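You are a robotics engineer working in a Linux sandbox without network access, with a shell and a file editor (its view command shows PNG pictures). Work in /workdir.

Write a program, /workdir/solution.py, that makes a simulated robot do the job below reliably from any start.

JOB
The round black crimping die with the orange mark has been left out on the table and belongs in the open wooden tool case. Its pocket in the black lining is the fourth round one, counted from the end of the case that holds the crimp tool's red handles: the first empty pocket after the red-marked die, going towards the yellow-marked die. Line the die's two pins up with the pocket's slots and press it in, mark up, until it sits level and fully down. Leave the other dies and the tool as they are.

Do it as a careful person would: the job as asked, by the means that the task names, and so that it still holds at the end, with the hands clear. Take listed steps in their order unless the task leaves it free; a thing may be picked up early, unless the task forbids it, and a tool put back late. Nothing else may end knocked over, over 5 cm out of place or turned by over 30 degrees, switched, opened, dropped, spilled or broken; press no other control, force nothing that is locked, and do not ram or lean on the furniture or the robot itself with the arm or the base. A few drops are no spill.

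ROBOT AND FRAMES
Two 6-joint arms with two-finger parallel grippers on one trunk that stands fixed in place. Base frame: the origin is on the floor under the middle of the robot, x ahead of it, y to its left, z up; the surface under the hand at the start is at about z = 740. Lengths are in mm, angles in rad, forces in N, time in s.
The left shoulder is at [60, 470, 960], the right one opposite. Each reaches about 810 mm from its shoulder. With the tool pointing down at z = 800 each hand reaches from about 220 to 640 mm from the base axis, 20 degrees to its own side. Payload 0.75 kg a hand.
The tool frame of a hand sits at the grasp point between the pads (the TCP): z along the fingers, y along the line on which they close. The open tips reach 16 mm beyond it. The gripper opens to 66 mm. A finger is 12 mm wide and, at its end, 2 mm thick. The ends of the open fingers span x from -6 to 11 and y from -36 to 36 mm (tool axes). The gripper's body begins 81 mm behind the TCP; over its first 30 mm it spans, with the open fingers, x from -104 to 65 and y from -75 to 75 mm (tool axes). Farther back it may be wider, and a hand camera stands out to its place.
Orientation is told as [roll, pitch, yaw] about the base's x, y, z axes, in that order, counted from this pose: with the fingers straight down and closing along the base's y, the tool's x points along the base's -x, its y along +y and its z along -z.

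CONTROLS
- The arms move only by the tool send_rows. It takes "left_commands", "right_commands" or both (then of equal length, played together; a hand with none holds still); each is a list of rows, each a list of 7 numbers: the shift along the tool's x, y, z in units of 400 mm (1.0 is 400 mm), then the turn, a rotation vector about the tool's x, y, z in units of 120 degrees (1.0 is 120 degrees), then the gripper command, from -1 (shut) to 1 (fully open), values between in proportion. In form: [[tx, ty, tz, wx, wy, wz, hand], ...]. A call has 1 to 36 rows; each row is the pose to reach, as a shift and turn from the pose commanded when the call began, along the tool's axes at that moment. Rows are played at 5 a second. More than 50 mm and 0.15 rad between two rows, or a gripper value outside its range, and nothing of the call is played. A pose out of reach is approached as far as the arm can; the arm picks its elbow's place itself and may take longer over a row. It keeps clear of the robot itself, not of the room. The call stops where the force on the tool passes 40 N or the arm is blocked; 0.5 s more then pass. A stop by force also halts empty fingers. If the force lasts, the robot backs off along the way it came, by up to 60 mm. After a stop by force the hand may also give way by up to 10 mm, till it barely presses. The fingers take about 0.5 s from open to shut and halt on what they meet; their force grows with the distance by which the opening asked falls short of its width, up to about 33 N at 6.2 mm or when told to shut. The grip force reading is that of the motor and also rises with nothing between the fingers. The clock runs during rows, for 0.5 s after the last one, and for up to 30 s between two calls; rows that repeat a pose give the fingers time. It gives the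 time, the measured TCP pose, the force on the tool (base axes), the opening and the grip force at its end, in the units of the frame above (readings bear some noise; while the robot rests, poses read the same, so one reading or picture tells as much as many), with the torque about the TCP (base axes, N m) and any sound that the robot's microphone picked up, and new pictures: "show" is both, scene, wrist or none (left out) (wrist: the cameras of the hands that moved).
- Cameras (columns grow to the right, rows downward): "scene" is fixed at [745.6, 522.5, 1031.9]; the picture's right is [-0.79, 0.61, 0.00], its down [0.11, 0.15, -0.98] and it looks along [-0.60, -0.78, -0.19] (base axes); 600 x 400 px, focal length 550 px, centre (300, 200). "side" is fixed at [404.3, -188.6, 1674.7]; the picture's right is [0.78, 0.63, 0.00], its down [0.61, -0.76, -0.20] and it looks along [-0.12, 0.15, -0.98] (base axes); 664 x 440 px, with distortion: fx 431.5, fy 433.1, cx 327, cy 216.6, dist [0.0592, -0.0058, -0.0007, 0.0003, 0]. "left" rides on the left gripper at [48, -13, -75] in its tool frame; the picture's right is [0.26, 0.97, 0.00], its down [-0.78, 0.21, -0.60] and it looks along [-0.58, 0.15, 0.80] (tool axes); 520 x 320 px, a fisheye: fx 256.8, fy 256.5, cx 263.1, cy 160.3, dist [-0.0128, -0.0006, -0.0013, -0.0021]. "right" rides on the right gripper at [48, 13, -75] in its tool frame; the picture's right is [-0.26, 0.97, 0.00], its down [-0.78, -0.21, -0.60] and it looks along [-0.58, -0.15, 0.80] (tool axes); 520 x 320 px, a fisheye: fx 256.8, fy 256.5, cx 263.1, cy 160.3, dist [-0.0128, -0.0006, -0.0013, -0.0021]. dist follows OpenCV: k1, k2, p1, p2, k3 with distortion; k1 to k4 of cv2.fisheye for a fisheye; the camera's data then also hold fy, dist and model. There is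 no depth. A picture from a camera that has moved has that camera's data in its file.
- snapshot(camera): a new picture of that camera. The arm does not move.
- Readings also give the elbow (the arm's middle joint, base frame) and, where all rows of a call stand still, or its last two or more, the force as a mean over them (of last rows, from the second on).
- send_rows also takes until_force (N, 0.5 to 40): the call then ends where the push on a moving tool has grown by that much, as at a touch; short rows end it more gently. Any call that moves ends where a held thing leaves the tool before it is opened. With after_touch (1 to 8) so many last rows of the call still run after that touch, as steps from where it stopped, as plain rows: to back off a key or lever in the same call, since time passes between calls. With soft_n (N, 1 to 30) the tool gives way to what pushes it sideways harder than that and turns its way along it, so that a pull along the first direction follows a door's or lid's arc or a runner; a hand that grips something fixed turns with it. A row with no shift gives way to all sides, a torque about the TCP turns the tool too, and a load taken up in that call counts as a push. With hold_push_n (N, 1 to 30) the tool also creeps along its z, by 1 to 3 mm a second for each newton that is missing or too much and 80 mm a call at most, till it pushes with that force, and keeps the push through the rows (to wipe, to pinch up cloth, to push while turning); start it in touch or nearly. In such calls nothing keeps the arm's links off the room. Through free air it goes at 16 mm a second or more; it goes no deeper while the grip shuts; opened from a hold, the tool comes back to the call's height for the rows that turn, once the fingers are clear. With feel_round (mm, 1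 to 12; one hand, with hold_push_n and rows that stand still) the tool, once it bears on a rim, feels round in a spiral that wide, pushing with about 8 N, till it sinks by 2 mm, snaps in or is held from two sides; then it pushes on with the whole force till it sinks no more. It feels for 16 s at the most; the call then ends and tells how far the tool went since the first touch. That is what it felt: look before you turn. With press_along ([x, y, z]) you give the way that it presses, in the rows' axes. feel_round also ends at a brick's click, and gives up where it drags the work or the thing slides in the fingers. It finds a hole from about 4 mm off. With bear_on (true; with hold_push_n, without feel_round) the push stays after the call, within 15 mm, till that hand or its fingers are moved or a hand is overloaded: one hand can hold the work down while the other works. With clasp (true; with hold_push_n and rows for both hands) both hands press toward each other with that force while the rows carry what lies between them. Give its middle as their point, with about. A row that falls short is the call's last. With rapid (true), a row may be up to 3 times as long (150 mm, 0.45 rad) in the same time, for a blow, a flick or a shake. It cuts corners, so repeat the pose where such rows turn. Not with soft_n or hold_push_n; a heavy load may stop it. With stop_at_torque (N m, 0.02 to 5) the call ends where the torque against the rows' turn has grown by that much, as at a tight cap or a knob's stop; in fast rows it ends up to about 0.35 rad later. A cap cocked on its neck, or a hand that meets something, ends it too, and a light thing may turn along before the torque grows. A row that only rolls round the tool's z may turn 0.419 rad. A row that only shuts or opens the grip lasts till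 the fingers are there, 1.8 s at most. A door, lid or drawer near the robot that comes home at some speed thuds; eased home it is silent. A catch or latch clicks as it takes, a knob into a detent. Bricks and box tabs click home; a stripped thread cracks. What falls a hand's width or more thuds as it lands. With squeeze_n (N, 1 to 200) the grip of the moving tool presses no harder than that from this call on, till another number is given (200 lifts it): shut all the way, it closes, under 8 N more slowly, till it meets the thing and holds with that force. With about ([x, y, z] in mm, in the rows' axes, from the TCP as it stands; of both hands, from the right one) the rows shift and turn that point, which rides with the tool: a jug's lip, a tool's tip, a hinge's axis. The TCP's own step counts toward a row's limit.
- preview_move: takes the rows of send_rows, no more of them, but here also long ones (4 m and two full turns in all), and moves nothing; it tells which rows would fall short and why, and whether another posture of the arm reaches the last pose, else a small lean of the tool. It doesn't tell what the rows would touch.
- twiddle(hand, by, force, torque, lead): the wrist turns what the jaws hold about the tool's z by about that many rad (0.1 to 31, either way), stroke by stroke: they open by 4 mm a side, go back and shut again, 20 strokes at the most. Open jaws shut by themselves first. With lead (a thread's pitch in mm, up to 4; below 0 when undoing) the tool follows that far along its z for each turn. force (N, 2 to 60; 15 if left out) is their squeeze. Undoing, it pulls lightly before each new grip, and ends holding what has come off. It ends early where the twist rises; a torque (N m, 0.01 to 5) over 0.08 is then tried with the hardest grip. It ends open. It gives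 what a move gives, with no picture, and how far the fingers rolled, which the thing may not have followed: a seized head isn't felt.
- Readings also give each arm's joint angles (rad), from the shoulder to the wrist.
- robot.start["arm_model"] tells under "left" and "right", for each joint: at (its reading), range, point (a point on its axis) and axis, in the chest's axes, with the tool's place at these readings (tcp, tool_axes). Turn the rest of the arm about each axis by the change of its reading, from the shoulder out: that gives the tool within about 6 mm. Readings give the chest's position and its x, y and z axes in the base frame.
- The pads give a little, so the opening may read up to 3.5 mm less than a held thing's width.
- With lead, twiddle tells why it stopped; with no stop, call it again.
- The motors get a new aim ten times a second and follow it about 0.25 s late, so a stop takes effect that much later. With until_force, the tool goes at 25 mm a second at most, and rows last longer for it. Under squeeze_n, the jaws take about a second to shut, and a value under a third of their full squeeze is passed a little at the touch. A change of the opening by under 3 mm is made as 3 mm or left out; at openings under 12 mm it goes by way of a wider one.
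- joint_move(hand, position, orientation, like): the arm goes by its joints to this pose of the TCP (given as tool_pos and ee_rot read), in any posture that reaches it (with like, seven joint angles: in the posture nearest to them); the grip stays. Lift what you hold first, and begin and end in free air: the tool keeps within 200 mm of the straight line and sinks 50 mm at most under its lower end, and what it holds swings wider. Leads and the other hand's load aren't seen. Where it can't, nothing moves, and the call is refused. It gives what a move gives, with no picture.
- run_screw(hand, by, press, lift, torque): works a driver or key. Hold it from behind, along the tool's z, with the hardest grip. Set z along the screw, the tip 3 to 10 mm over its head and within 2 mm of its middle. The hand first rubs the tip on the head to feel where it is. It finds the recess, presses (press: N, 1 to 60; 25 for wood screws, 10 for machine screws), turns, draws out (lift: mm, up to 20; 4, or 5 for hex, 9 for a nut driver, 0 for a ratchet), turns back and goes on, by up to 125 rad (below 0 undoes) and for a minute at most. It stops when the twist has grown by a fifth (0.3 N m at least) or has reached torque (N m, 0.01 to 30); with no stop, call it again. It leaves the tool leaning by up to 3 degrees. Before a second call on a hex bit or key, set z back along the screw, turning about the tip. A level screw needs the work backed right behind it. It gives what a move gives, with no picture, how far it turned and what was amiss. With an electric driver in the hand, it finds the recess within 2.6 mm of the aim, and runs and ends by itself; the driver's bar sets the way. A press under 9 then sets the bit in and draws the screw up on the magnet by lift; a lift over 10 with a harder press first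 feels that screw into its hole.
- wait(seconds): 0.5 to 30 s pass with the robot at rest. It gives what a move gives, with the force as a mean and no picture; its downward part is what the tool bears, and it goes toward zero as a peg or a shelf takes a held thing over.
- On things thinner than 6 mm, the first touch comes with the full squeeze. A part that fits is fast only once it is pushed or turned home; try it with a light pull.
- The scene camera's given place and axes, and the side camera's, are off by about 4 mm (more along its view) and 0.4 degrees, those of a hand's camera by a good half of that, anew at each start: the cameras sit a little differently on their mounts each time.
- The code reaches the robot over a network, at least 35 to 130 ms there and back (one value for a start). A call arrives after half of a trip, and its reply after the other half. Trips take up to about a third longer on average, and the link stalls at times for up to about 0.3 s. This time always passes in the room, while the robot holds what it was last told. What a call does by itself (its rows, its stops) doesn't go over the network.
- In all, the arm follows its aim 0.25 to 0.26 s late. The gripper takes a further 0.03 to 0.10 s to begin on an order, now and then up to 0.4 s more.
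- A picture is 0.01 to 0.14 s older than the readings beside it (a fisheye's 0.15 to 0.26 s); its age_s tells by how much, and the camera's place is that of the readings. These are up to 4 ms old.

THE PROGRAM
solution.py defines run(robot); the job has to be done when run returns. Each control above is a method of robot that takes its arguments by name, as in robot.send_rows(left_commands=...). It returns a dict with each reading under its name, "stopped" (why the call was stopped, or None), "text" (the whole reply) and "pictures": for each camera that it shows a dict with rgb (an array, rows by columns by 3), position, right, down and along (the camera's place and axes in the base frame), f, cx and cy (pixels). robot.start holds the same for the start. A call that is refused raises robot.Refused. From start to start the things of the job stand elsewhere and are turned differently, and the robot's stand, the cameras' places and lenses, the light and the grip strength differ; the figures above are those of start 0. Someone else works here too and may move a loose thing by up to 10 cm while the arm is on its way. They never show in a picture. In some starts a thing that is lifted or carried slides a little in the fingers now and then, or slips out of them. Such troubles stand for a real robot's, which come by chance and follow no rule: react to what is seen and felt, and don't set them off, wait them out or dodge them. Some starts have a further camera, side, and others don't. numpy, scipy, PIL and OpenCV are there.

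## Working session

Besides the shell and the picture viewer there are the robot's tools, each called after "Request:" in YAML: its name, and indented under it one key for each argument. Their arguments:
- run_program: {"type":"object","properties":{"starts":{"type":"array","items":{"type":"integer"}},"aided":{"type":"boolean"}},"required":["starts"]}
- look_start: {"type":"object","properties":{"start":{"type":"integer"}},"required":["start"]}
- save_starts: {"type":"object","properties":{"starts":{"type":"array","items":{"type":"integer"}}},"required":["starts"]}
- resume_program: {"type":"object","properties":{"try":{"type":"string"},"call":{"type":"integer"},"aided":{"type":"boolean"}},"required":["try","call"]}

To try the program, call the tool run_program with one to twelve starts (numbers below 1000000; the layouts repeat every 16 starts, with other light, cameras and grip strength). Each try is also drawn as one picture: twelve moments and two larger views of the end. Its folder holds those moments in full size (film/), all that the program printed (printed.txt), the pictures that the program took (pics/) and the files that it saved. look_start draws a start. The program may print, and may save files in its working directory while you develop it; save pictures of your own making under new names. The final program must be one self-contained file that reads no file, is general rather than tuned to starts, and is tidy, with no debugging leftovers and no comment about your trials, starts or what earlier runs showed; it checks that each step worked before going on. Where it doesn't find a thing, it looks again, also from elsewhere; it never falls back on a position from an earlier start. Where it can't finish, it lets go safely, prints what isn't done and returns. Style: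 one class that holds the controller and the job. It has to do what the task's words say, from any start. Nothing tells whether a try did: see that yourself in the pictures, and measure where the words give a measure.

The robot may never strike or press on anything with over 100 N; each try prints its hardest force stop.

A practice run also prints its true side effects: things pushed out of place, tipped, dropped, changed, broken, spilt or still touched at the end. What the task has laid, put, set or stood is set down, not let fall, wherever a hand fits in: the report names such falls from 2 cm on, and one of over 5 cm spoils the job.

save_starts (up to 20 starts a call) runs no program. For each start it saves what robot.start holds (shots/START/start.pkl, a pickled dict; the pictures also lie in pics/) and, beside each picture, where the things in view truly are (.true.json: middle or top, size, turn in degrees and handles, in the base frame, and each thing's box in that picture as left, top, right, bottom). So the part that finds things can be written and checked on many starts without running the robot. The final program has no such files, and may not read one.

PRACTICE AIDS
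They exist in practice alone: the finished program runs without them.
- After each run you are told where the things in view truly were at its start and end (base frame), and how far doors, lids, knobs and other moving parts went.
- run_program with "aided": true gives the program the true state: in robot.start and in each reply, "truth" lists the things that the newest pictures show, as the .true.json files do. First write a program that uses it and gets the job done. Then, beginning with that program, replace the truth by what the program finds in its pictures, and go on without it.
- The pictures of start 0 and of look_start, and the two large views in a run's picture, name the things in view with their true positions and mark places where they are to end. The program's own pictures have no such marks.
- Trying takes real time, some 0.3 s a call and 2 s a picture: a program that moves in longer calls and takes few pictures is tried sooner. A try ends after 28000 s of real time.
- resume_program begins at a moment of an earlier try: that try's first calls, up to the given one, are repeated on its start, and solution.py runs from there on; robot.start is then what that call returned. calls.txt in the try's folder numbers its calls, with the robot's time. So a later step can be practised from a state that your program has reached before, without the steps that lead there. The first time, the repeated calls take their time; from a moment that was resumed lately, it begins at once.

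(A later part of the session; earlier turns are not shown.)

```bash
cd /workdir && cat mk.sh && wc -l src/*.py && cat src/a_head.py src/b_vision.py
```

```text
cd /workdir; cat src/a_head.py src/b_vision.py src/c_arm.py src/d_job.py $1 > solution.py; python3 -m py_compile solution.py; rm -rf __pycache__
  364 src/a_head.py
  228 src/b_vision.py
  204 src/c_arm.py
  382 src/d_job.py
 1178 total
"""Put the orange-marked crimping die back into its pocket in the tool case.

The joint readings are some degrees off, so each hand steers by its own camera:
models of the fingers, the die and the case are fitted to its pictures. No hand
reaches both the die and the pocket, so the right hand sets the die down on the
flat strip of the lining, and the left hand takes it from there, lowers it into
the pocket and presses it home.

Lengths are in mm, angles in rad, poses are 4 x 4 matrices.
Die frame: origin under its middle, x along the pins towards the mark, z up.
Case frame: origin in the middle of the die's pocket at the level of the lining,
x towards the hinge, y towards the red handles, z up.
"""
from collections import Counter
from itertools import product
from types import SimpleNamespace

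import cv2
import numpy as np
from scipy.spatial.transform import Rotation

TABLE_Z = 740.0
LINING_Z = TABLE_Z + 22.0
TABLE = TABLE_Z - LINING_Z  # in the case frame
POCKET_DEPTH = 11.0
DIE_HEIGHT = 12.0
DIE_WIDTH = 30.0
DIE_FACE = [(13.6, 9.5), (8.0, 15.0), (-8.0, 15.0), (-13.6, 9.5),
            (-13.6, -9.5), (-8.0, -15.0), (8.0, -15.0), (13.6, -9.5)]
DIE_LENGTH = 54.0
PIN_RADIUS, PIN_ENDS = 3.8, (25.4, -28.6)
DIE_MARK = (9.2, 0.0, DIE_HEIGHT + 0.35)
DIE_HOLES = [(5.1, 3.2), (-5.1, 1.9)]

# The row of pockets from the handles' end: middle, and whether it is empty.
POCKETS = [(1.7, 111.4, True), (1.2, 74.7, True), (0.4, 36.6, False), (0.0, 0.0, True),
           (-0.5, -36.9, True), (-1.0, -74.6, False), (-1.6, -113.0, False)]
RED_MARK, YELLOW_MARK = (9.8, 36.6, 0.8), (8.5, -74.6, 0.8)
LABELS = [(17.35, 43.4, -129.2, -86.3, 0.0), (34.85, 41.0, -79.15, -18.2, 0.0),
          (90.8, 100.1, -153.2, -102.6, 5.0)]
SCREWS = [(83.26, -58.3, 5.0, 4.5), (66.8, -178.9, 5.0, 1.8), (67.1, -161.5, 5.0, 1.8)]

# The flat strip of lining between the pockets and the crimp tool.
STRIP_X, STRIP_YS = 29.0, (-118.0, -110.0, -97.0, -75.0, -55.0)

# The bare table begins beyond the case's end; these are the places from which the die is sought.
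CASE_END, HINGE_X = -213.0, 128.0
TABLE_LOOKOUTS = [(90, -360), (50, -290), (40, -440), (150, -320), (0, -360)]
CASE_LOOKOUTS = [(10, -40), (20, -160), (10, 70), (70, -90), (70, 20), (60, -190)]

# One finger in the tool frame, with y counted outwards from its gripping edge.
TIP = np.array([2.4, 0.0, 15.7])
FINGER_EDGES = [((13.4, 13.9, -10.6), (8.4, 3.5, 13.8), 12),
                ((4.6, 0.0, 15.75), (0.3, 0.0, 15.6), 5),
                ((-2.3, 0.3, 12.3), (-16.0, 4.05, -25.0), 14)]
FINGER_SOLIDS = [[(6, 0, 15.8), (-1.2, 0, 15.6), (8, 2.5, 16), (13.7, 14.5, -12), (18, 24, -34), (-30, 8, -62)],
                 [(18, 4, -34), (18, 24, -34), (26, 4, -43), (26, 28, -43), (26, 4, -52), (26, 32, -52),
                  (-40, 12, -62), (10, 60, -62), (-30, 60, -72)]]
FINGER_POINTS = [(x, y, z) for y, z in ((0, 16), (3, 14), (9, 2), (15, -12)) for x in (z / 2.5 - 8, 12 - z / 4)]
HAND_POINTS = np.array([*product((-30, 26), (-62, 62), [-50]),  # the fingers' roots
                        *product((-34, 0, 34), (-75, -38, 0, 38, 75), (-70, -100)),  # their rail
                        *product((-115, -85, -55, 65), (-28, 28), (-81, -111)),  # camera mounts
                        *product((-45, 45), (-45, 45), (-160, -210))])  # the wrist
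MAX_OPENING = 66.0

OTHER = {'left': 'right', 'right': 'left'}
ALL_ROUND = np.radians(np.arange(0, 360, 30))
SQUARE_SIDES = range(0, 360, 90)  # of the die, in degrees
ANY_SIDES = [side for side in range(0, 360, 15) if side % 180 not in (75, 105)]
ROW_UNITS = np.r_[[400.0] * 3, [np.radians(120)] * 3]
DOWN = np.diag([-1.0, 1.0, -1.0, 1.0])
SPARE = 28.0  # of the arm's span kept in hand: near full stretch, friction reads as a large force
DEAD_BAND = np.array([0.002, 0.022, 0.004, 0.001, 0.003, 0.001])  # of each joint, either way
SAG_GAIN = np.array([0.4, 0.8, 0.5, 0.4, 0.4, 0.4])

BLACK, GREY, WHITE = (35, 35, 35), (55, 55, 55), (205, 205, 205)
WOOD, RED, BLUE = (180, 130, 75), (165, 40, 45), (50, 110, 200)
YELLOW, ORANGE = (180, 175, 50), (200, 110, 35)


def pose(position=(0, 0, 0), turn=(0, 0, 0)):
    """The pose with this position and rotation vector."""
    matrix = np.eye(4)
    matrix[:3, :3] = Rotation.from_rotvec(turn).as_matrix()
    matrix[:3, 3] = position
    return matrix


def flat(x, y, z, yaw=0.0):
    return pose((x, y, z), (0, 0, yaw))


def raised(matrix, height):
    return pose((0, 0, height)) @ matrix


def grasp(yaw, lean, height):
    """The tool's pose in the die frame, fingertips at this height, leaning to its camera's side."""
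    return flat(0, 0, height, yaw) @ pose(turn=(0, -lean, 0)) @ DOWN @ pose(-TIP)


def inverse(matrix):
    return np.linalg.inv(matrix)


def carry(matrix, points):
    return np.asarray(points, float) @ matrix[:3, :3].T + matrix[:3, 3]


def nudged(matrix, step, pivot=None):
    """The pose shifted by step[:3] and turned by step[3:] about pivot (default: itself)."""
    pivot = matrix[:3, 3] if pivot is None else pivot
    return pose(pivot + step[:3], step[3:]) @ pose(-pivot) @ matrix


def between(start, end):
    """The step that nudges start into end."""
    turn = Rotation.from_matrix(end[:3, :3] @ start[:3, :3].T).as_rotvec()
    return np.r_[end[:3, 3] - start[:3, 3], turn]


def heading(matrix):
    return np.arctan2(matrix[1, 0], matrix[0, 0])


def tilt(matrix):
    return np.arccos(np.clip(matrix[2, 2], -1, 1))


def spread(shift, height, lean, yaw):
    """Uncertainty of a pose: shift and height in mm, lean and yaw in degrees."""
    return np.r_[shift, shift, height, np.radians([lean, lean, yaw])]


def turned(matrix, yaw):
    return matrix @ flat(0, 0, 0, yaw)


def grip_width(grip):
    """The die's width between the fingers: across its flats or over the ends of its pins."""
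    return DIE_WIDTH if abs(grip[1, 1]) > 0.3 else DIE_LENGTH


def squared_up(held, grip):
    """The die's pose in the tool frame, once the pads have centred it and turned it square to them."""
    middle = carry(held, (np.mean(PIN_ENDS), 0, DIE_HEIGHT / 2))
    return nudged(held, np.r_[0, -middle[1], 0, np.cross(held[:3, :3] @ grip[:3, 1], (0, 1, 0))], middle)


def clearance(die):
    """The height of the die's lowest point."""
    return carry(die, np.vstack(DIE_SOLIDS))[:, 2].min()


def approach_width(grip):
    return DIE_WIDTH + 16 if abs(grip[1, 1]) > 0.9 else MAX_OPENING


def fits_hold(opening, grip):
    return -5 < opening - grip_width(grip) < 3


def is_clear(tool, margin):
    """Whether the hand's body, at this pose in the case frame, keeps off table, case, lid and test set."""
    x, y, z = carry(tool, HAND_POINTS).T
    ground = np.where((x > -53 - margin) & (y > CASE_END - margin), 8 + np.maximum(x - HINGE_X, 0), TABLE)
    ground = np.where((x > 228 - margin) & (y < -487 + margin), 220, ground)
    return bool(np.all(z > ground + margin))


def clears_wall(tool, opening):
    """Whether the fingers, at this pose in the case frame, keep off the case's wooden walls."""
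    x, y, z = carry(tool, finger(FINGER_POINTS, 1, opening) + finger(FINGER_POINTS, -1, opening)).T
    within = np.minimum.reduce([x + 48, 127 - x, y + 213, 147 - y])
    return not np.any((-4 < within) & (within < 10) & (z < 9))


def finger(points, side, opening):
    """Points of a finger in the tool frame."""
    return [(x, side * (y + opening / 2), z) for x, y, z in points]


def route(die, spot):
    """The die's poses on its way to the spot (case frame): low, and off the other pockets."""
    start, end = die[:2, 3], spot[:2, 3]
    if start[1] > CASE_END:
        if end[1] > CASE_END:
            bend = [flat(STRIP_X, -8, 14, heading(die))] if spot is GOAL and start[1] < -20 else []
            return [raised(die, 14 - min(die[2, 3], 0))] + bend + [raised(spot, 14)]
        gate = flat(start[0], -275, 0, heading(die))
        return [raised(die, 22 - die[2, 3]), raised(gate, 22), raised(gate, TABLE + 18), raised(spot, 18)]
    lifted = pose((0, min(-265 - start[1], 0), 18)) @ die
    if end[1] > CASE_END:
        gate = flat(end[0], -275, 0, heading(spot))
        return [lifted, raised(gate, TABLE + 18), raised(gate, 22), raised(spot, 22)]
    return [lifted, raised(spot, 18)]


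def project(view, points):
    """Pixels of these points in a fisheye view."""
    local = (points - view.camera[:3, 3].astype(points.dtype)) @ view.camera[:3, :3].astype(points.dtype)
    radius = np.hypot(local[..., 0], local[..., 1]) + 1e-9
    angle = np.arctan2(radius, local[..., 2])
    squared = np.minimum(angle, 1.5) ** 2
    k1, k2, k3, k4 = view.dist
    bent = angle * (1 + squared * (k1 + squared * (k2 + squared * (k3 + squared * k4))))
    return local[..., :2] * (bent / radius)[..., None] * view.focal + view.centre


def sample(image, pixels, smooth=cv2.INTER_LINEAR):
    """The image's values at a 2-D array of pixels; zero outside it."""
    return cv2.remap(image, pixels.astype(np.float32), None, smooth)


def tones(rgb):
    """Brightness and two colour differences, with the dark tones lifted."""
    red, green, blue = np.moveaxis(np.sqrt(np.asarray(rgb, np.float32)), -1, 0)
    return np.stack([(red + green + blue) / 3, 1.5 * (red - green), 1.5 * (green - blue)], -1)


def patches(areas):
    """Sample points and their tones for areas (x0, x1, y0, y1, z, nx, ny, colour)."""
    points, colours = [], []
    for x0, x1, y0, y1, z, nx, ny, colour in areas:
        grid = list(product(np.linspace(x0, x1, nx), np.linspace(y0, y1, ny), [z]))
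        points += grid
        colours += [colour] * len(grid)
    return np.array(points, np.float32), tones(colours)


def edge(start, end, count, channel=0):
    """Rows of point, direction and image channel; seen from above, brighter to the right."""
    start, end = np.array(start, float), np.array(end, float)
    direction = (end - start) / np.linalg.norm(end - start)
    return np.c_[np.linspace(start, end, count), np.tile(direction, (count, 1)), np.full(count, channel)]


def loop(corners, z, pitch, margin):
    """Edges round a polygon: brighter inside if its corners run clockwise."""
    rows = []
    for start, end in zip(corners, np.roll(corners, -1, axis=0)):
        start, end = np.r_[start, z], np.r_[end, z]
        length = np.linalg.norm(end - start)
        inset = (end - start) / length * min(margin, 0.45 * length)
        rows.append(edge(start + inset, end - inset, int(max(length - 2 * margin, 0) / pitch) + 1))
    return np.vstack(rows)


def bright_box(x0, x1, y0, y1, z, pitch):
    return loop([(x0, y0), (x0, y1), (x1, y1), (x1, y0)], z, pitch, 1.3)


def arc(x, y, z, radius, angles):
    """Edge points on a circle that is brighter inside."""
    return np.array([(x + radius * np.cos(a), y + radius * np.sin(a), z, np.sin(a), -np.cos(a), 0, 0)
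                     for a in angles])


def mark_edges(x, y, z):
    return bright_box(x - 2.27, x + 2.27, y - 4.95, y + 4.95, z, 0.9)


def case_edges():
    rows = [bright_box(*label, 2.5) for label in LABELS]
    rows += [arc(*screw, np.arange(0, 2 * np.pi, 1.8 / screw[3])) for screw in SCREWS]
    rows += [mark_edges(*RED_MARK), mark_edges(*YELLOW_MARK),
             edge((44.4, 5, 0), (44.4, -75, 0), 14), edge((44.65, -135, 0), (44.65, -185, 0), 10),
             arc(2.3, -113.75, 1.1, 8.0, np.linspace(1.6, 4.7, 12)),
             edge((10.5, -107, 1), (10.5, -120, 1), 6), edge((118, -190, 8.4), (118, 120, 8.4), 40)]
    for x, y, empty in POCKETS:
        half = [(31.15, 5.55), (15.25, 5.55), (15.25, 16.35),
                (-15.25, 16.35), (-15.25, 5.55), (-28.2, 5.55)]
        rim = loop(half + [(a, -b) for a, b in half[::-1]], -0.6, 2.2, 2.4)
        keep = (rim[:, 0] < (32 if -80 < y < 10 else 16)) & (empty | (np.abs(rim[:, 0]) > 28))
        rows.append(rim[keep] + [x, y, 0, 0, 0, 0, 0])
    return np.vstack(rows)


def case_walls(eye):
    """Those edges of the wooden walls that stand out when seen from eye."""
    rows = []
    if eye[0] < -40:
        rows.append(edge((-38.9, 130, 6.9), (-38.9, -190, 6.9), 54))
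    if eye[0] < -52:
        rows.append(edge((-47.4, -120, -22), (-47.4, 60, -22), 20, 1))
    if eye[1] > -200:
        rows.append(edge((110, -212.4, 6.9), (-35, -212.4, 6.9), 20, 1))
    if eye[1] < 135:
        rows.append(edge((-35, 147.6, 6.9), (110, 147.6, 6.9), 20, 1))
    return rows


def die_top_edges():
    holes = [arc(0, y, DIE_HEIGHT, radius, np.arange(0, 2 * np.pi, 1 / radius)) * [1, 1, 1, -1, -1, 1, 1]
             for y, radius in DIE_HOLES]
    return np.vstack(holes + [mark_edges(*DIE_MARK)])


def die_solids():
    """The corners of the die's body and of its two pins."""
    ring = [(PIN_RADIUS * np.cos(a), DIE_HEIGHT / 2 + PIN_RADIUS * np.sin(a))
            for a in np.arange(16) * np.pi / 8]
    body = [(x, y, z) for x, y in DIE_FACE for z in (0, DIE_HEIGHT)]
    pins = [[(x, y, z) for x in (np.copysign(12.5, end), end) for y, z in ring] for end in PIN_ENDS]
    return [np.array(corners, float) for corners in [body] + pins]


# The long pin goes into the long slot, so the mark ends up on the side away from the hinge.
GOAL = flat(0, 0, 0, np.pi)
CASE_GRID = np.array([(x, y, 7 if not (-38 < x < 112 and -203 < y < 138) else 3 if x > 50 else 0)
                      for x, y in product(range(-44, 126, 5), range(-210, 146, 5))], np.float32)
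CASE_EDGES, DIE_TOP_EDGES, DIE_SOLIDS = case_edges(), die_top_edges(), die_solids()
CASE_PATCHES = patches([
    (-43, -43, -205, 140, 7, 1, 30, WOOD), (-30, 110, -208, -208, 7, 8, 1, WOOD),
    (-30, 110, 143, 143, 7, 8, 1, WOOD), (-31, -5, -192, 126, 0, 3, 24, BLACK),
    (8, 26, -60, 18, 0, 2, 7, BLACK), (8, 22, 56, 126, 0, 2, 6, BLACK),
    (50, 50, -190, 0, 0, 1, 16, BLACK), (72, 108, -90, -5, 4, 3, 6, GREY),
    (21, 40, -125, -90, 0, 3, 5, WHITE), (38, 38, -76, -39, 0, 1, 7, WHITE),
    (37, 39, -31, -22, 0, 2, 4, BLUE), (52, 52, 20, 60, 4, 1, 5, RED),
    (45, 45, 70, 112, 4, 1, 5, RED), (103, 103, 28, 115, 4, 1, 9, RED),
    (9, 10.6, 34, 39, 1, 2, 4, RED), (7.7, 9.3, -77, -72, 1, 2, 4, YELLOW),
    (126, 126, -190, 125, 8, 1, 14, WHITE)])
DIE_AREAS = [(8, 10, -3, 3, 12, 2, 4, ORANGE), (-10, 2, -10, 10, 12, 4, 5, GREY),
             (8, 8, -10, 10, 12, 1, 2, GREY), (19, 24, 0, 0, 7, 3, 1, GREY),
             (-24, -19, 0, 0, 7, 3, 1, GREY)]
DIE_PATCHES = patches(DIE_AREAS + [(-1, 1, 4, 6, 12, 2, 2, (12, 12, 12))])
DIE_ON_TABLE_PATCHES = patches(DIE_AREAS + [
    (-16, 16, -23, 23, 6, 5, 2, WHITE), (-24, 24, -13, 13, 6, 2, 2, WHITE),
    (-35, 35, -10, 10, 6, 2, 3, WHITE)])


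class Trouble(Exception):
    """A step did not work."""


class OutOfReach(Trouble):
    """A hand cannot get to a pose."""


class DieJob:
    """The robot's controller and the job."""

    def __init__(self, robot):
        self.robot = robot
        self.reading = robot.start
        self.random = np.random.default_rng(0)
        self.arms, self.mount, self.calibrated = {}, {}, set()
        self.case = {}  # the case's pose as each hand sees it
        self.case_known = False
        self.case_colours = CASE_PATCHES
        self.die = None  # where the die was last known to lie, in the case frame
        self.held = {}  # the die's pose in the tool frame of the hand that holds it
        self.taken_at = None
        self.failures = Counter()  # by hand and side of the grip
        self.presses = 0
        for hand in OTHER:
            self.arms[hand] = self.make_arm(robot.start['arm_model'][hand], robot.start['chest position'])
            picture = robot.start['pictures'][hand]
            camera = pose(picture['position'])
            camera[:3, :3] = Rotation.from_matrix(
                np.transpose([picture['right'], picture['down'], picture['along']])).as_matrix()
            self.mount[hand] = inverse(self.read_pose(hand)) @ camera


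    # ---- seeing

    def make_view(self, hand, picture):
        """A picture with its lens, its camera's pose as read and the pixels that can be used."""
        rgb = np.asarray(picture['rgb'], np.float32)
        tool = self.tool(hand)
        view = SimpleNamespace(
            hand=hand, rgb=rgb, tool=tool, camera=tool @ self.mount[hand], opening=self.opening(hand),
            channels=[rgb.mean(2), rgb[..., 0] - rgb[..., 2]],
            focal=np.float32([picture['f'], picture['fy']]),
            centre=np.float32([picture['cx'], picture['cy']]), dist=[float(k) for k in picture['dist']])
        view.free = np.zeros(rgb.shape[:2], np.uint8)
        cv2.circle(view.free, tuple(int(c) for c in view.centre), int(0.98 * picture['f']), 1, -1)
        view.free[:3] = view.free[-3:] = view.free[:, :3] = view.free[:, -3:] = 0
        fingers = [finger(corners, side, view.opening) for corners in FINGER_SOLIDS for side in (1, -1)]
        return self.without(view, tool, fingers, 3 if hand in self.calibrated else 10)

    @staticmethod
    def without(view, placed, solids, margin=3):
        """The view with these convex solids masked out."""
        free = view.free.copy()
        for corners in solids:
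            hull = cv2.convexHull(project(view, carry(placed, corners)).astype(np.int32))
            cv2.fillPoly(free, [hull], 0)
            cv2.polylines(free, [hull], True, 0, 2 * margin)
        return SimpleNamespace(**{**vars(view), 'free': free})

    @staticmethod
    def in_sight(view, points):
        return sample(view.free, project(view, points)[None], cv2.INTER_NEAREST)[0] > 0

    @staticmethod
    def likeness(view, model, guess, steps, pivot, blur):
        """How well the model's colours match the view, for each step away from the guess."""
        points, wanted = model
        image = np.dstack([tones(cv2.GaussianBlur(view.rgb, (0, 0), blur)), view.free]).astype(np.float32)
        arms = (carry(guess, points) - pivot).astype(np.float32)
        scores = []
        for part in np.array_split(steps, len(steps) // 2000 + 1):
            turns = Rotation.from_rotvec(part[:, 3:]).as_matrix().astype(np.float32)
            placed = arms @ turns.transpose(0, 2, 1) + (pivot + part[:, None, :3]).astype(np.float32)
            seen = sample(image, project(view, placed))
            weight = (seen[..., 3] > 0.99).astype(np.float32)
            count = weight.sum(1) + 1e-3
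            seen = seen[..., :3] * weight[..., None]
            seen_sum, wanted_sum = seen.sum(1), weight @ wanted
            both = np.einsum('ijk,jk->i', seen, wanted) - (seen_sum * wanted_sum).sum(1) / count
            seen_power = np.einsum('ijk,ijk->i', seen, seen) - (seen_sum ** 2).sum(1) / count
            wanted_power = weight @ (wanted ** 2).sum(1) - (wanted_sum ** 2).sum(1) / count
            match = both / np.sqrt((seen_power + count + 20) * (wanted_power + 20))
            scores.append(match * (count / len(points)) ** 0.2)
        return np.concatenate(scores)

    def search(self, views, model, guess, sigma, pivot=None, draws=1500):
        """The pose near the guess whose colours match best, and its score."""
        pivot = guess[:3, 3] if pivot is None else pivot
        steps = self.random.normal(size=(draws, 6)) * sigma
        for blur in (3.0, 2.5, 2.0, 1.5, 1.2, 1.0, 1.0):
            scores = np.mean([self.likeness(view, model, guess, steps, pivot, blur) for view in views], 0)
            scores -= 0.003 * ((steps / sigma) ** 2).sum(1)
            best = steps[np.argsort(-scores)[:30]]
            scatter = np.cov(best.T) * 0.7 + np.diag((0.04 * sigma) ** 2)
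            steps = best[self.random.integers(0, 20, 500)]
            steps = np.vstack([best, steps + self.random.multivariate_normal(np.zeros(6), scatter, 500)])
        return nudged(guess, best[0], pivot), scores.max()

    def sweep(self, view, model, middle, reach, pitch, yaws, blur):
        """The best few level poses on a grid round the middle, well apart from one another."""
        offsets = np.arange(-reach, reach + 1, pitch)
        places = np.array(list(product(offsets, offsets, [0.0])))
        places = places[self.in_sight(view, places + middle)]
        steps = np.array([(*place, 0, 0, yaw) for place in places for yaw in yaws]).reshape(-1, 6)
        if not len(steps):
            return []
        scores = self.likeness(view, model, pose(middle), steps, middle, blur)
        found = []
        while len(found) < 4 and scores.max() > 0.25:
            best = steps[scores.argmax()]
            found.append(pose(middle + best[:3], best[3:]))
            scores[np.linalg.norm(steps[:, :2] - best[:2], axis=1) < 30] = 0
        return found

    @staticmethod
    def measure_edges(view, placed, edges, reach):
        """For each model edge point in view: the nearest clear edge across it, and its weight."""
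        points = carry(placed, edges[:, :3])
        pixels = project(view, points)
        along = project(view, points + 0.1 * edges[:, 3:6] @ placed[:3, :3].T) - pixels
        along /= np.linalg.norm(along, axis=1, keepdims=True) + 1e-9
        across = along[:, ::-1] * [-1, 1]
        offsets = np.arange(-reach - 1, reach + 1.01, 0.25)
        line = pixels[:, None] + across[:, None] * offsets[:, None]
        profile = np.zeros(line.shape[:2])
        for number, channel in enumerate(view.channels):
            values = sum(sample(channel, line + along[:, None] * side, cv2.INTER_CUBIC) for side in (-1, 0, 1))
            profile += values / 3 * (edges[:, 6:] == number)
        slope = profile[:, 4:] - profile[:, :-4]
        offsets = offsets[2:-2]
        peak = (slope * (1 - 0.4 * (offsets / (reach + 0.5)) ** 2))[:, 2:-2].argmax(1) + 2
        before, top, after = (slope[np.arange(len(edges)), peak + k] for k in (-2, 0, 2))
        shift = 0.25 * (before - after) / np.minimum(before - 2 * top + after, -1e-6)
        found = pixels + across * (offsets[peak] + np.clip(shift, -0.5, 0.5))[:, None]
        weight = np.clip(top / 12, 0, 1) * (top > 1.5) * (top >= np.maximum(before, after))
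        free = sample(view.free, pixels[None], cv2.INTER_NEAREST)[0] > 0
        return edges[free, :3], found[free], across[free], weight[free]

    def refine(self, views, outline, guess, sigma, reaches, pivot=None):
        """Fit a model's edges to the views; gives the pose, the share that fits and the errors."""
        pivot = guess[:3, 3] if pivot is None else pivot
        prior = np.diag(1 / np.r_[sigma, 0.25] ** 2)
        state = np.zeros(7)
        for reach in reaches:
            placed = nudged(guess, state[:6], pivot)
            measured = [self.measure_edges(view, placed, outline(view, placed), reach) for view in views]
            weight = np.concatenate([m[3] for m in measured])

            def misses(values):
                moved = nudged(guess, values[:6], pivot)
                gaps = [((project(view, carry(moved, points)) - found) * across).sum(1)
                        for view, (points, found, across, _) in zip(views, measured)]
                # Bright areas bleed into dark ones, so all edges share a small offset.
                return np.concatenate(gaps) - 0.25 - values[6]

            slopes = np.stack([(misses(state + step) - misses(state)) / 1e-4 for step in np.eye(7) * 1e-4], 1)
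            for _ in range(4):
                miss = misses(state)
                trust = weight / (1 + (miss / (0.25 * reach)) ** 2) / 0.5 ** 2
                normal = slopes.T @ (slopes * trust[:, None]) + prior
                state -= np.linalg.solve(normal, slopes.T @ (trust * miss) + prior @ state)
        fits = (np.abs(misses(state)) < 0.8) & (weight > 0)
        return SimpleNamespace(pose=nudged(guess, state[:6], pivot), count=fits.sum(),
                               share=fits.sum() / max(len(fits), 1),
                               error=np.sqrt(np.diag(np.linalg.inv(normal)))[:6])

    def calibrate(self, view):
        """Correct the place of a hand's camera by where its own open fingers appear."""
        edges = np.vstack([edge(*finger(ends, side, view.opening)[::side], count)
                           for side in (1, -1) for *ends, count in FINGER_EDGES])
        mount = self.mount[view.hand]
        own = SimpleNamespace(**{**vars(view), 'camera': mount, 'free': np.ones_like(view.free)})
        shifts = np.array(list(product(np.arange(-7, 7.1, 0.5), np.arange(-7, 7.1, 0.5), range(-7, 8))))
        pixels = project(own, edges[:, :3] + shifts[:, None])
        along = project(own, edges[:, :3] + edges[:, 3:6]) - project(own, edges[:, :3])
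        across = 2 * along[:, ::-1] * [-1, 1] / np.linalg.norm(along, axis=1, keepdims=True)
        image = np.log(cv2.GaussianBlur(view.channels[0], (0, 0), 1) + 15)
        contrast = np.clip(sample(image, pixels + across) - sample(image, pixels - across), -0.2, 0.6)
        fit = self.refine([own], lambda *_: edges, pose(shifts[contrast.mean(1).argmax()]),
                          spread(2, 2, 0.1, 0.1), (3, 2, 2), mount[:3, 3])
        if fit.share < 0.75 or fit.error[:3].max() > 0.7:
            return False
        self.mount[view.hand] = inverse(fit.pose) @ mount
        self.calibrated.add(view.hand)
        return True

    @staticmethod
    def case_outline(view, placed):
        return np.vstack([CASE_EDGES] + case_walls(carry(inverse(placed), view.camera[:3, 3])))

    @staticmethod
    def die_silhouette(view, placed):
        """The die's outline against a bright ground, with the edges on its top."""
        pixels = [project(view, carry(placed, corners)).astype(np.float32) for corners in DIE_SOLIDS]
        hulls = [cv2.convexHull(p, clockwise=True, returnPoints=False)[:, 0] for p in pixels]
        rows = []
        for number, (corners, hull) in enumerate(zip(DIE_SOLIDS, hulls)):
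            others = [pixels[k][hulls[k]] for k in range(len(hulls)) if k != number]
            for a, b in zip(hull, np.roll(hull, -1)):
                count = int(np.linalg.norm(pixels[number][a] - pixels[number][b]) / 2.5) + 1
                side = edge(corners[a], corners[b], 2 * count + 1)[1::2]
                rows += [row for row, at in zip(side, project(view, carry(placed, side[:, :3])))
                         if all(cv2.pointPolygonTest(other, tuple(at), True) < -2 for other in others)]
        return np.vstack(rows + [DIE_TOP_EDGES])

    def learn_case(self, view):
        """Keep the case's colours, from a view in the case frame, to find it again from close by."""
        points = CASE_GRID[self.in_sight(view, CASE_GRID)]
        colours = sample(cv2.GaussianBlur(view.rgb, (0, 0), 0.8), project(view, points)[None])[0]
        self.case_colours = points, tones(colours)

    def fit_case(self, view, guess, sigma):
        """The case's pose in the view, or None."""
        pivot = np.r_[view.tool[:2, 3], guess[2, 3]]
        pivot = carry(guess, np.clip(carry(inverse(guess), pivot), (0, -150, 0), (60, 80, 0)))
        points, colours = self.case_colours
        shown = self.in_sight(view, carry(guess, points))
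        if shown.sum() < 40:
            return None
        best = None
        for width in (1, 1, 2, 3):
            rough, score = self.search([view], (points[shown], colours[shown]), guess, width * sigma, pivot)
            fit = self.refine([view], self.case_outline, rough, spread(5, 8, 4, 3), (6, 4, 3, 2, 1.5), pivot)
            fit.score = score
            if score > 0.45 and fit.count > 50 and fit.share > (best.share if best else 0.62):
                best = fit
            if best and best.share > 0.72:
                break
        return best

    @staticmethod
    def hue_at(view, placed, point):
        """Hue in degrees at a point of a model, or None where it is hidden or colourless."""
        pixel = project(view, carry(placed, point))[None, None]
        hue, saturation, _ = cv2.cvtColor(sample(view.rgb, pixel) / 255, cv2.COLOR_RGB2HSV)[0, 0]
        if saturation < 0.25 or not sample(view.free, pixel, cv2.INTER_NEAREST)[0, 0]:
            return None
        return (hue + 180) % 360 - 180

    def is_orange(self, view, die):
        hue = self.hue_at(view, die, DIE_MARK)
        return hue is not None and 14 < hue < 44

    def fit_die_on_table(self, view, guess, sigma):
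        """The pose of the die against the bright table, or None."""
        options = [self.search([view], DIE_ON_TABLE_PATCHES, turned(guess, turn), sigma, draws=800)
                   for turn in (0, np.pi)]
        rough, score = max(options, key=lambda option: option[1])
        rough = flat(*rough[:3, 3], heading(rough))
        fit = self.refine([view], self.die_silhouette, rough, np.r_[10, 10, 10, sigma[3:5], 0.2], (5, 3, 2, 1.5))
        fit.score = score
        return fit if score > 0.55 and fit.share > 0.4 and self.is_orange(view, fit.pose) else None

    def fit_die_top(self, views, guess, sigma):
        """The pose of the die by its mark and the two holes in its top, or None."""
        rough, score = self.search(views, DIE_PATCHES, guess, sigma, draws=800)
        fit = self.refine(views, lambda *_: DIE_TOP_EDGES, rough, sigma, (4, 3, 2, 1.5))
        self.say('  top', 'share %.2f n %d score %.2f' % (fit.share, fit.count, score), desc(fit.pose), fit.error[:3].round(2).tolist(), np.degrees(fit.error[3:]))
        good = score > 0.6 and fit.share > 0.6 and fit.count > 15 or fit.share > 0.85 and fit.count > 40
        return fit if good and self.is_orange(views[0], fit.pose) else None
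```

```bash
cd /workdir && cat src/c_arm.py
```

```text
    # ---- moving

    def opening(self, hand):
        return self.reading[hand + '_opening']

    def read_pose(self, hand):
        placed = pose(self.reading[hand + '_tool_pos'])
        placed[:3, :3] = Rotation.from_euler('xyz', self.reading[hand + '_ee_rot']).as_matrix() @ DOWN[:3, :3]
        return placed

    def tool(self, hand):
        """The tool's pose, with its lean and height put right by what its camera saw."""
        return nudged(self.read_pose(hand), self.arms[hand].error)

    def level(self, view, seen, height):
        """Learn the hand's error from a thing that truly lies level at this height; gives its pose."""
        arm = self.arms[view.hand]
        turn = np.cross(seen[:3, 2], (0, 0, 1))
        step = np.r_[0, 0, 0, turn * np.arcsin(np.linalg.norm(turn)) / (np.linalg.norm(turn) + 1e-12)]
        seen = nudged(seen, step, view.tool[:3, 3])
        step[2] = height - seen[2, 3]
        view.tool = nudged(view.tool, step)
        view.camera = view.tool @ self.mount[view.hand]
        arm.error = between(self.read_pose(view.hand), view.tool)
        return flat(seen[0, 3], seen[1, 3], height, heading(seen))

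    @staticmethod
    def make_arm(model, chest):
        used = [0, 1, 3, 4, 5, 6]
        home = pose(np.add(model['tcp'], chest))
        home[:3, :3] = Rotation.from_matrix(np.transpose(model['tool_axes'])).as_matrix()
        axes, points = np.array(model['axis'])[used], np.array(model['point'])[used] + chest
        angles = np.array(model['at'])[used]
        return SimpleNamespace(
            used=used, home=home, at=angles, limits=np.array(model['range'])[used], points=points,
            axes=axes / np.linalg.norm(axes, axis=1, keepdims=True), shoulder=points[1],
            wrist=carry(inverse(home), points[4]),
            span=np.linalg.norm(points[2] - points[1]) + np.linalg.norm(points[4] - points[2]),
            aim=home, sag=np.zeros(6), error=np.zeros(6), grip=MAX_OPENING)

    @staticmethod
    def forward(arm, angles):
        """The tool's pose at these joint angles, and its Jacobian."""
        turns = Rotation.from_rotvec(arm.axes * (angles - arm.at)[:, None]).as_matrix()
        total, shift, axes, points = np.eye(3), np.zeros(3), [], []
        for turn, axis, point in zip(turns, arm.axes, arm.points):
            axes.append(total @ axis)
            points.append(total @ point + shift)
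            shift = shift + total @ (point - turn @ point)
            total = total @ turn
        placed = np.vstack([np.c_[total, shift], [0, 0, 0, 1]]) @ arm.home
        return placed, np.vstack([np.cross(axes, placed[:3, 3] - np.array(points)).T, np.transpose(axes)])

    def solve(self, arm, target, angles):
        """The joint angles near the given ones that bring the tool to the target, or None."""
        scale = np.r_[1, 1, 1, 200, 200, 200]
        for _ in range(60):
            placed, jacobian = self.forward(arm, angles)
            miss, jacobian = between(placed, target) * scale, jacobian * scale[:, None]
            if np.abs(miss).max() < 0.01:
                return angles
            step = np.linalg.solve(jacobian.T @ jacobian + np.eye(6), jacobian.T @ miss)
            angles = angles + step * min(1, 0.25 / np.abs(step).max())
        return None

    def angles(self, hand):
        arm = self.arms[hand]
        read = np.array(self.reading[hand + '_joint angles'])[arm.used]
        exact = self.solve(arm, self.read_pose(hand), read)
        return read if exact is None else exact

    def stretch(self, hand, target):
        """How far the wrist stays short of the arm's full span with the tool at the target."""
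        arm = self.arms[hand]
        return arm.span - np.linalg.norm(carry(nudged(target, -arm.error), arm.wrist) - arm.shoulder)

    def posture(self, hand, target, spare=SPARE):
        """Joint angles for the target, well inside the arm's range, or None."""
        arm = self.arms[hand]
        if self.stretch(hand, target) < spare:
            return None
        target = nudged(target, -arm.error)
        seed = arm.at.copy()
        turn = between(arm.home, flat(0, 0, 0, heading(target @ DOWN)) @ DOWN)[5]
        seed[5] += turn * np.sign(arm.axes[5, 2])
        angles = self.solve(arm, target, seed)
        if angles is None:
            return None
        inside = np.all((angles > arm.limits[:, 0] + 0.06) & (angles < arm.limits[:, 1] - 0.06))
        return angles if inside and angles[4] > 0.25 and abs(angles[3]) < 1.3 else None

    def leaned(self, hand, target, spare=SPARE):
        """The target, leaned towards the shoulder as far as is needed to reach it."""
        for angle in np.radians(np.arange(0, 50, 2)):
            tried = self.tipped(hand, target, angle)
            if self.stretch(hand, tried) >= spare:
                return tried
        raise OutOfReach('the %s hand cannot reach that far' % hand)

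    def tipped(self, hand, target, angle):
        outwards = target[:3, 3] - self.arms[hand].shoulder
        return nudged(target, np.r_[0, 0, 0, outwards[1], -outwards[0], 0] * angle / np.hypot(*outwards[:2]))

    def send(self, hand, aims, **options):
        """Play commanded poses; gives why the robot stopped, or None."""
        arm = self.arms[hand]
        for first in range(0, len(aims), 20):
            part = aims[first:first + 20]
            steps = [between(np.eye(4), inverse(arm.aim) @ aim) / ROW_UNITS for aim in part]
            rows = [[*map(float, step), 2 * arm.grip / MAX_OPENING - 1] for step in steps]
            self.reading = self.robot.send_rows(**{hand + '_commands': rows}, **options)
            arm.aim = part[-1]
            if self.reading['stopped']:
                arm.aim = self.forward(arm, self.angles(hand) + arm.sag)[0]
                return self.reading['stopped']
        return None

    def follow(self, hand, path, free=True):
        """Go through these joint angles, leading each joint by what its friction holds back."""
        arm = self.arms[hand]
        last = self.angles(hand)
        commanded = self.solve(arm, arm.aim, last)
        lead = np.zeros(6) if commanded is None else commanded - last
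        aims, sense, origin = [], np.zeros(6), last
        for angles in path:
            moved = np.abs(angles - origin) > 0.001
            sense = np.where(moved, np.sign(angles - origin), sense)
            origin = np.where(moved, angles, origin)
            wanted = np.where(moved, arm.sag + sense * DEAD_BAND, lead)
            if abs(wanted[1] - lead[1]) > 0.5 * DEAD_BAND[1]:
                aims.append(self.forward(arm, last + wanted)[0])
            lead, last = wanted, angles
            aims.append(self.forward(arm, angles + lead)[0])
        before = self.angles(hand)
        stopped = self.send(hand, aims + aims[-1:])
        if free and not stopped:
            now = self.angles(hand)
            excess = last + lead - now - sense * DEAD_BAND - arm.sag
            ran, stuck = (now - before) * sense > 0.004, excess * sense > 0
            arm.sag += (ran | stuck) * SAG_GAIN * excess
        return stopped

    def line(self, hand, angles, target, pace):
        """Joint angles that take the tool straight to the target at pace mm a row, or None."""
        arm = self.arms[hand]
        start = self.forward(arm, angles)[0]
        step = between(start, nudged(target, -arm.error))
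        count = int(max(np.linalg.norm(step[:3]) / pace, np.linalg.norm(step[3:]) / min(0.1, 0.008 * pace))) + 1
        path = []
        for share in np.arange(1, count + 1) / count:
            angles = self.solve(arm, nudged(start, share * step), angles)
            if angles is None:
                return None
            path.append(angles)
        return path

    def move(self, hand, target, pace=25.0, free=True):
        """Bring the tool to the target on a straight line; gives whether it ran without a stop."""
        path = self.line(hand, self.angles(hand), target, pace)
        if path is None:
            raise OutOfReach('the %s hand cannot reach that pose' % hand)
        stopped = self.follow(hand, path, free)
        self.check_hold(hand)
        if stopped and self.stretch(hand, self.tool(hand)) > 2 * SPARE:
            raise Trouble('the %s hand was stopped' % hand)
        return not stopped

    def settle(self, hand, target, pace=25.0, within=3.0, tries=3):
        """Move, and correct until the tool reads within so many mm of the target."""
        for _ in range(tries):
            self.move(hand, target, pace)
            miss = np.linalg.norm(between(self.tool(hand), target)[:3])
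            if miss < within:
                return
        if miss > within + 12:
            raise Trouble('the %s hand did not get to its place' % hand)

    def travel(self, hand, target, height, pace=25.0):
        """Rise to the height, cross over and come down to the target."""
        here = self.tool(hand)
        if here[2, 3] < height - 8:
            self.settle(hand, self.leaned(hand, raised(here, height - here[2, 3]), 15), pace / 2, 10.0)
        if target[2, 3] < height - 8:
            self.settle(hand, self.leaned(hand, raised(target, height - target[2, 3])), pace, 10.0)
        self.settle(hand, target, pace, 6.0)

    def park(self, hand):
        place = flat(330, 380 if hand == 'left' else -330, 1020) @ DOWN
        if np.linalg.norm(between(self.tool(hand), place)[:3]) > 40:
            self.travel(hand, place, LINING_Z + 100)

    def set_grip(self, hand, opening):
        arm = self.arms[hand]
        if arm.grip != opening:
            arm.grip = opening
            self.send(hand, [arm.aim] * 4)

    def check_hold(self, hand):
        if hand in self.held and not fits_hold(self.opening(hand), inverse(self.held[hand])):
            raise Trouble('the %s hand has lost its hold on the die' % hand)

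    def look(self, hand):
        return self.make_view(hand, self.robot.snapshot(camera=hand)['pictures'][hand])
```

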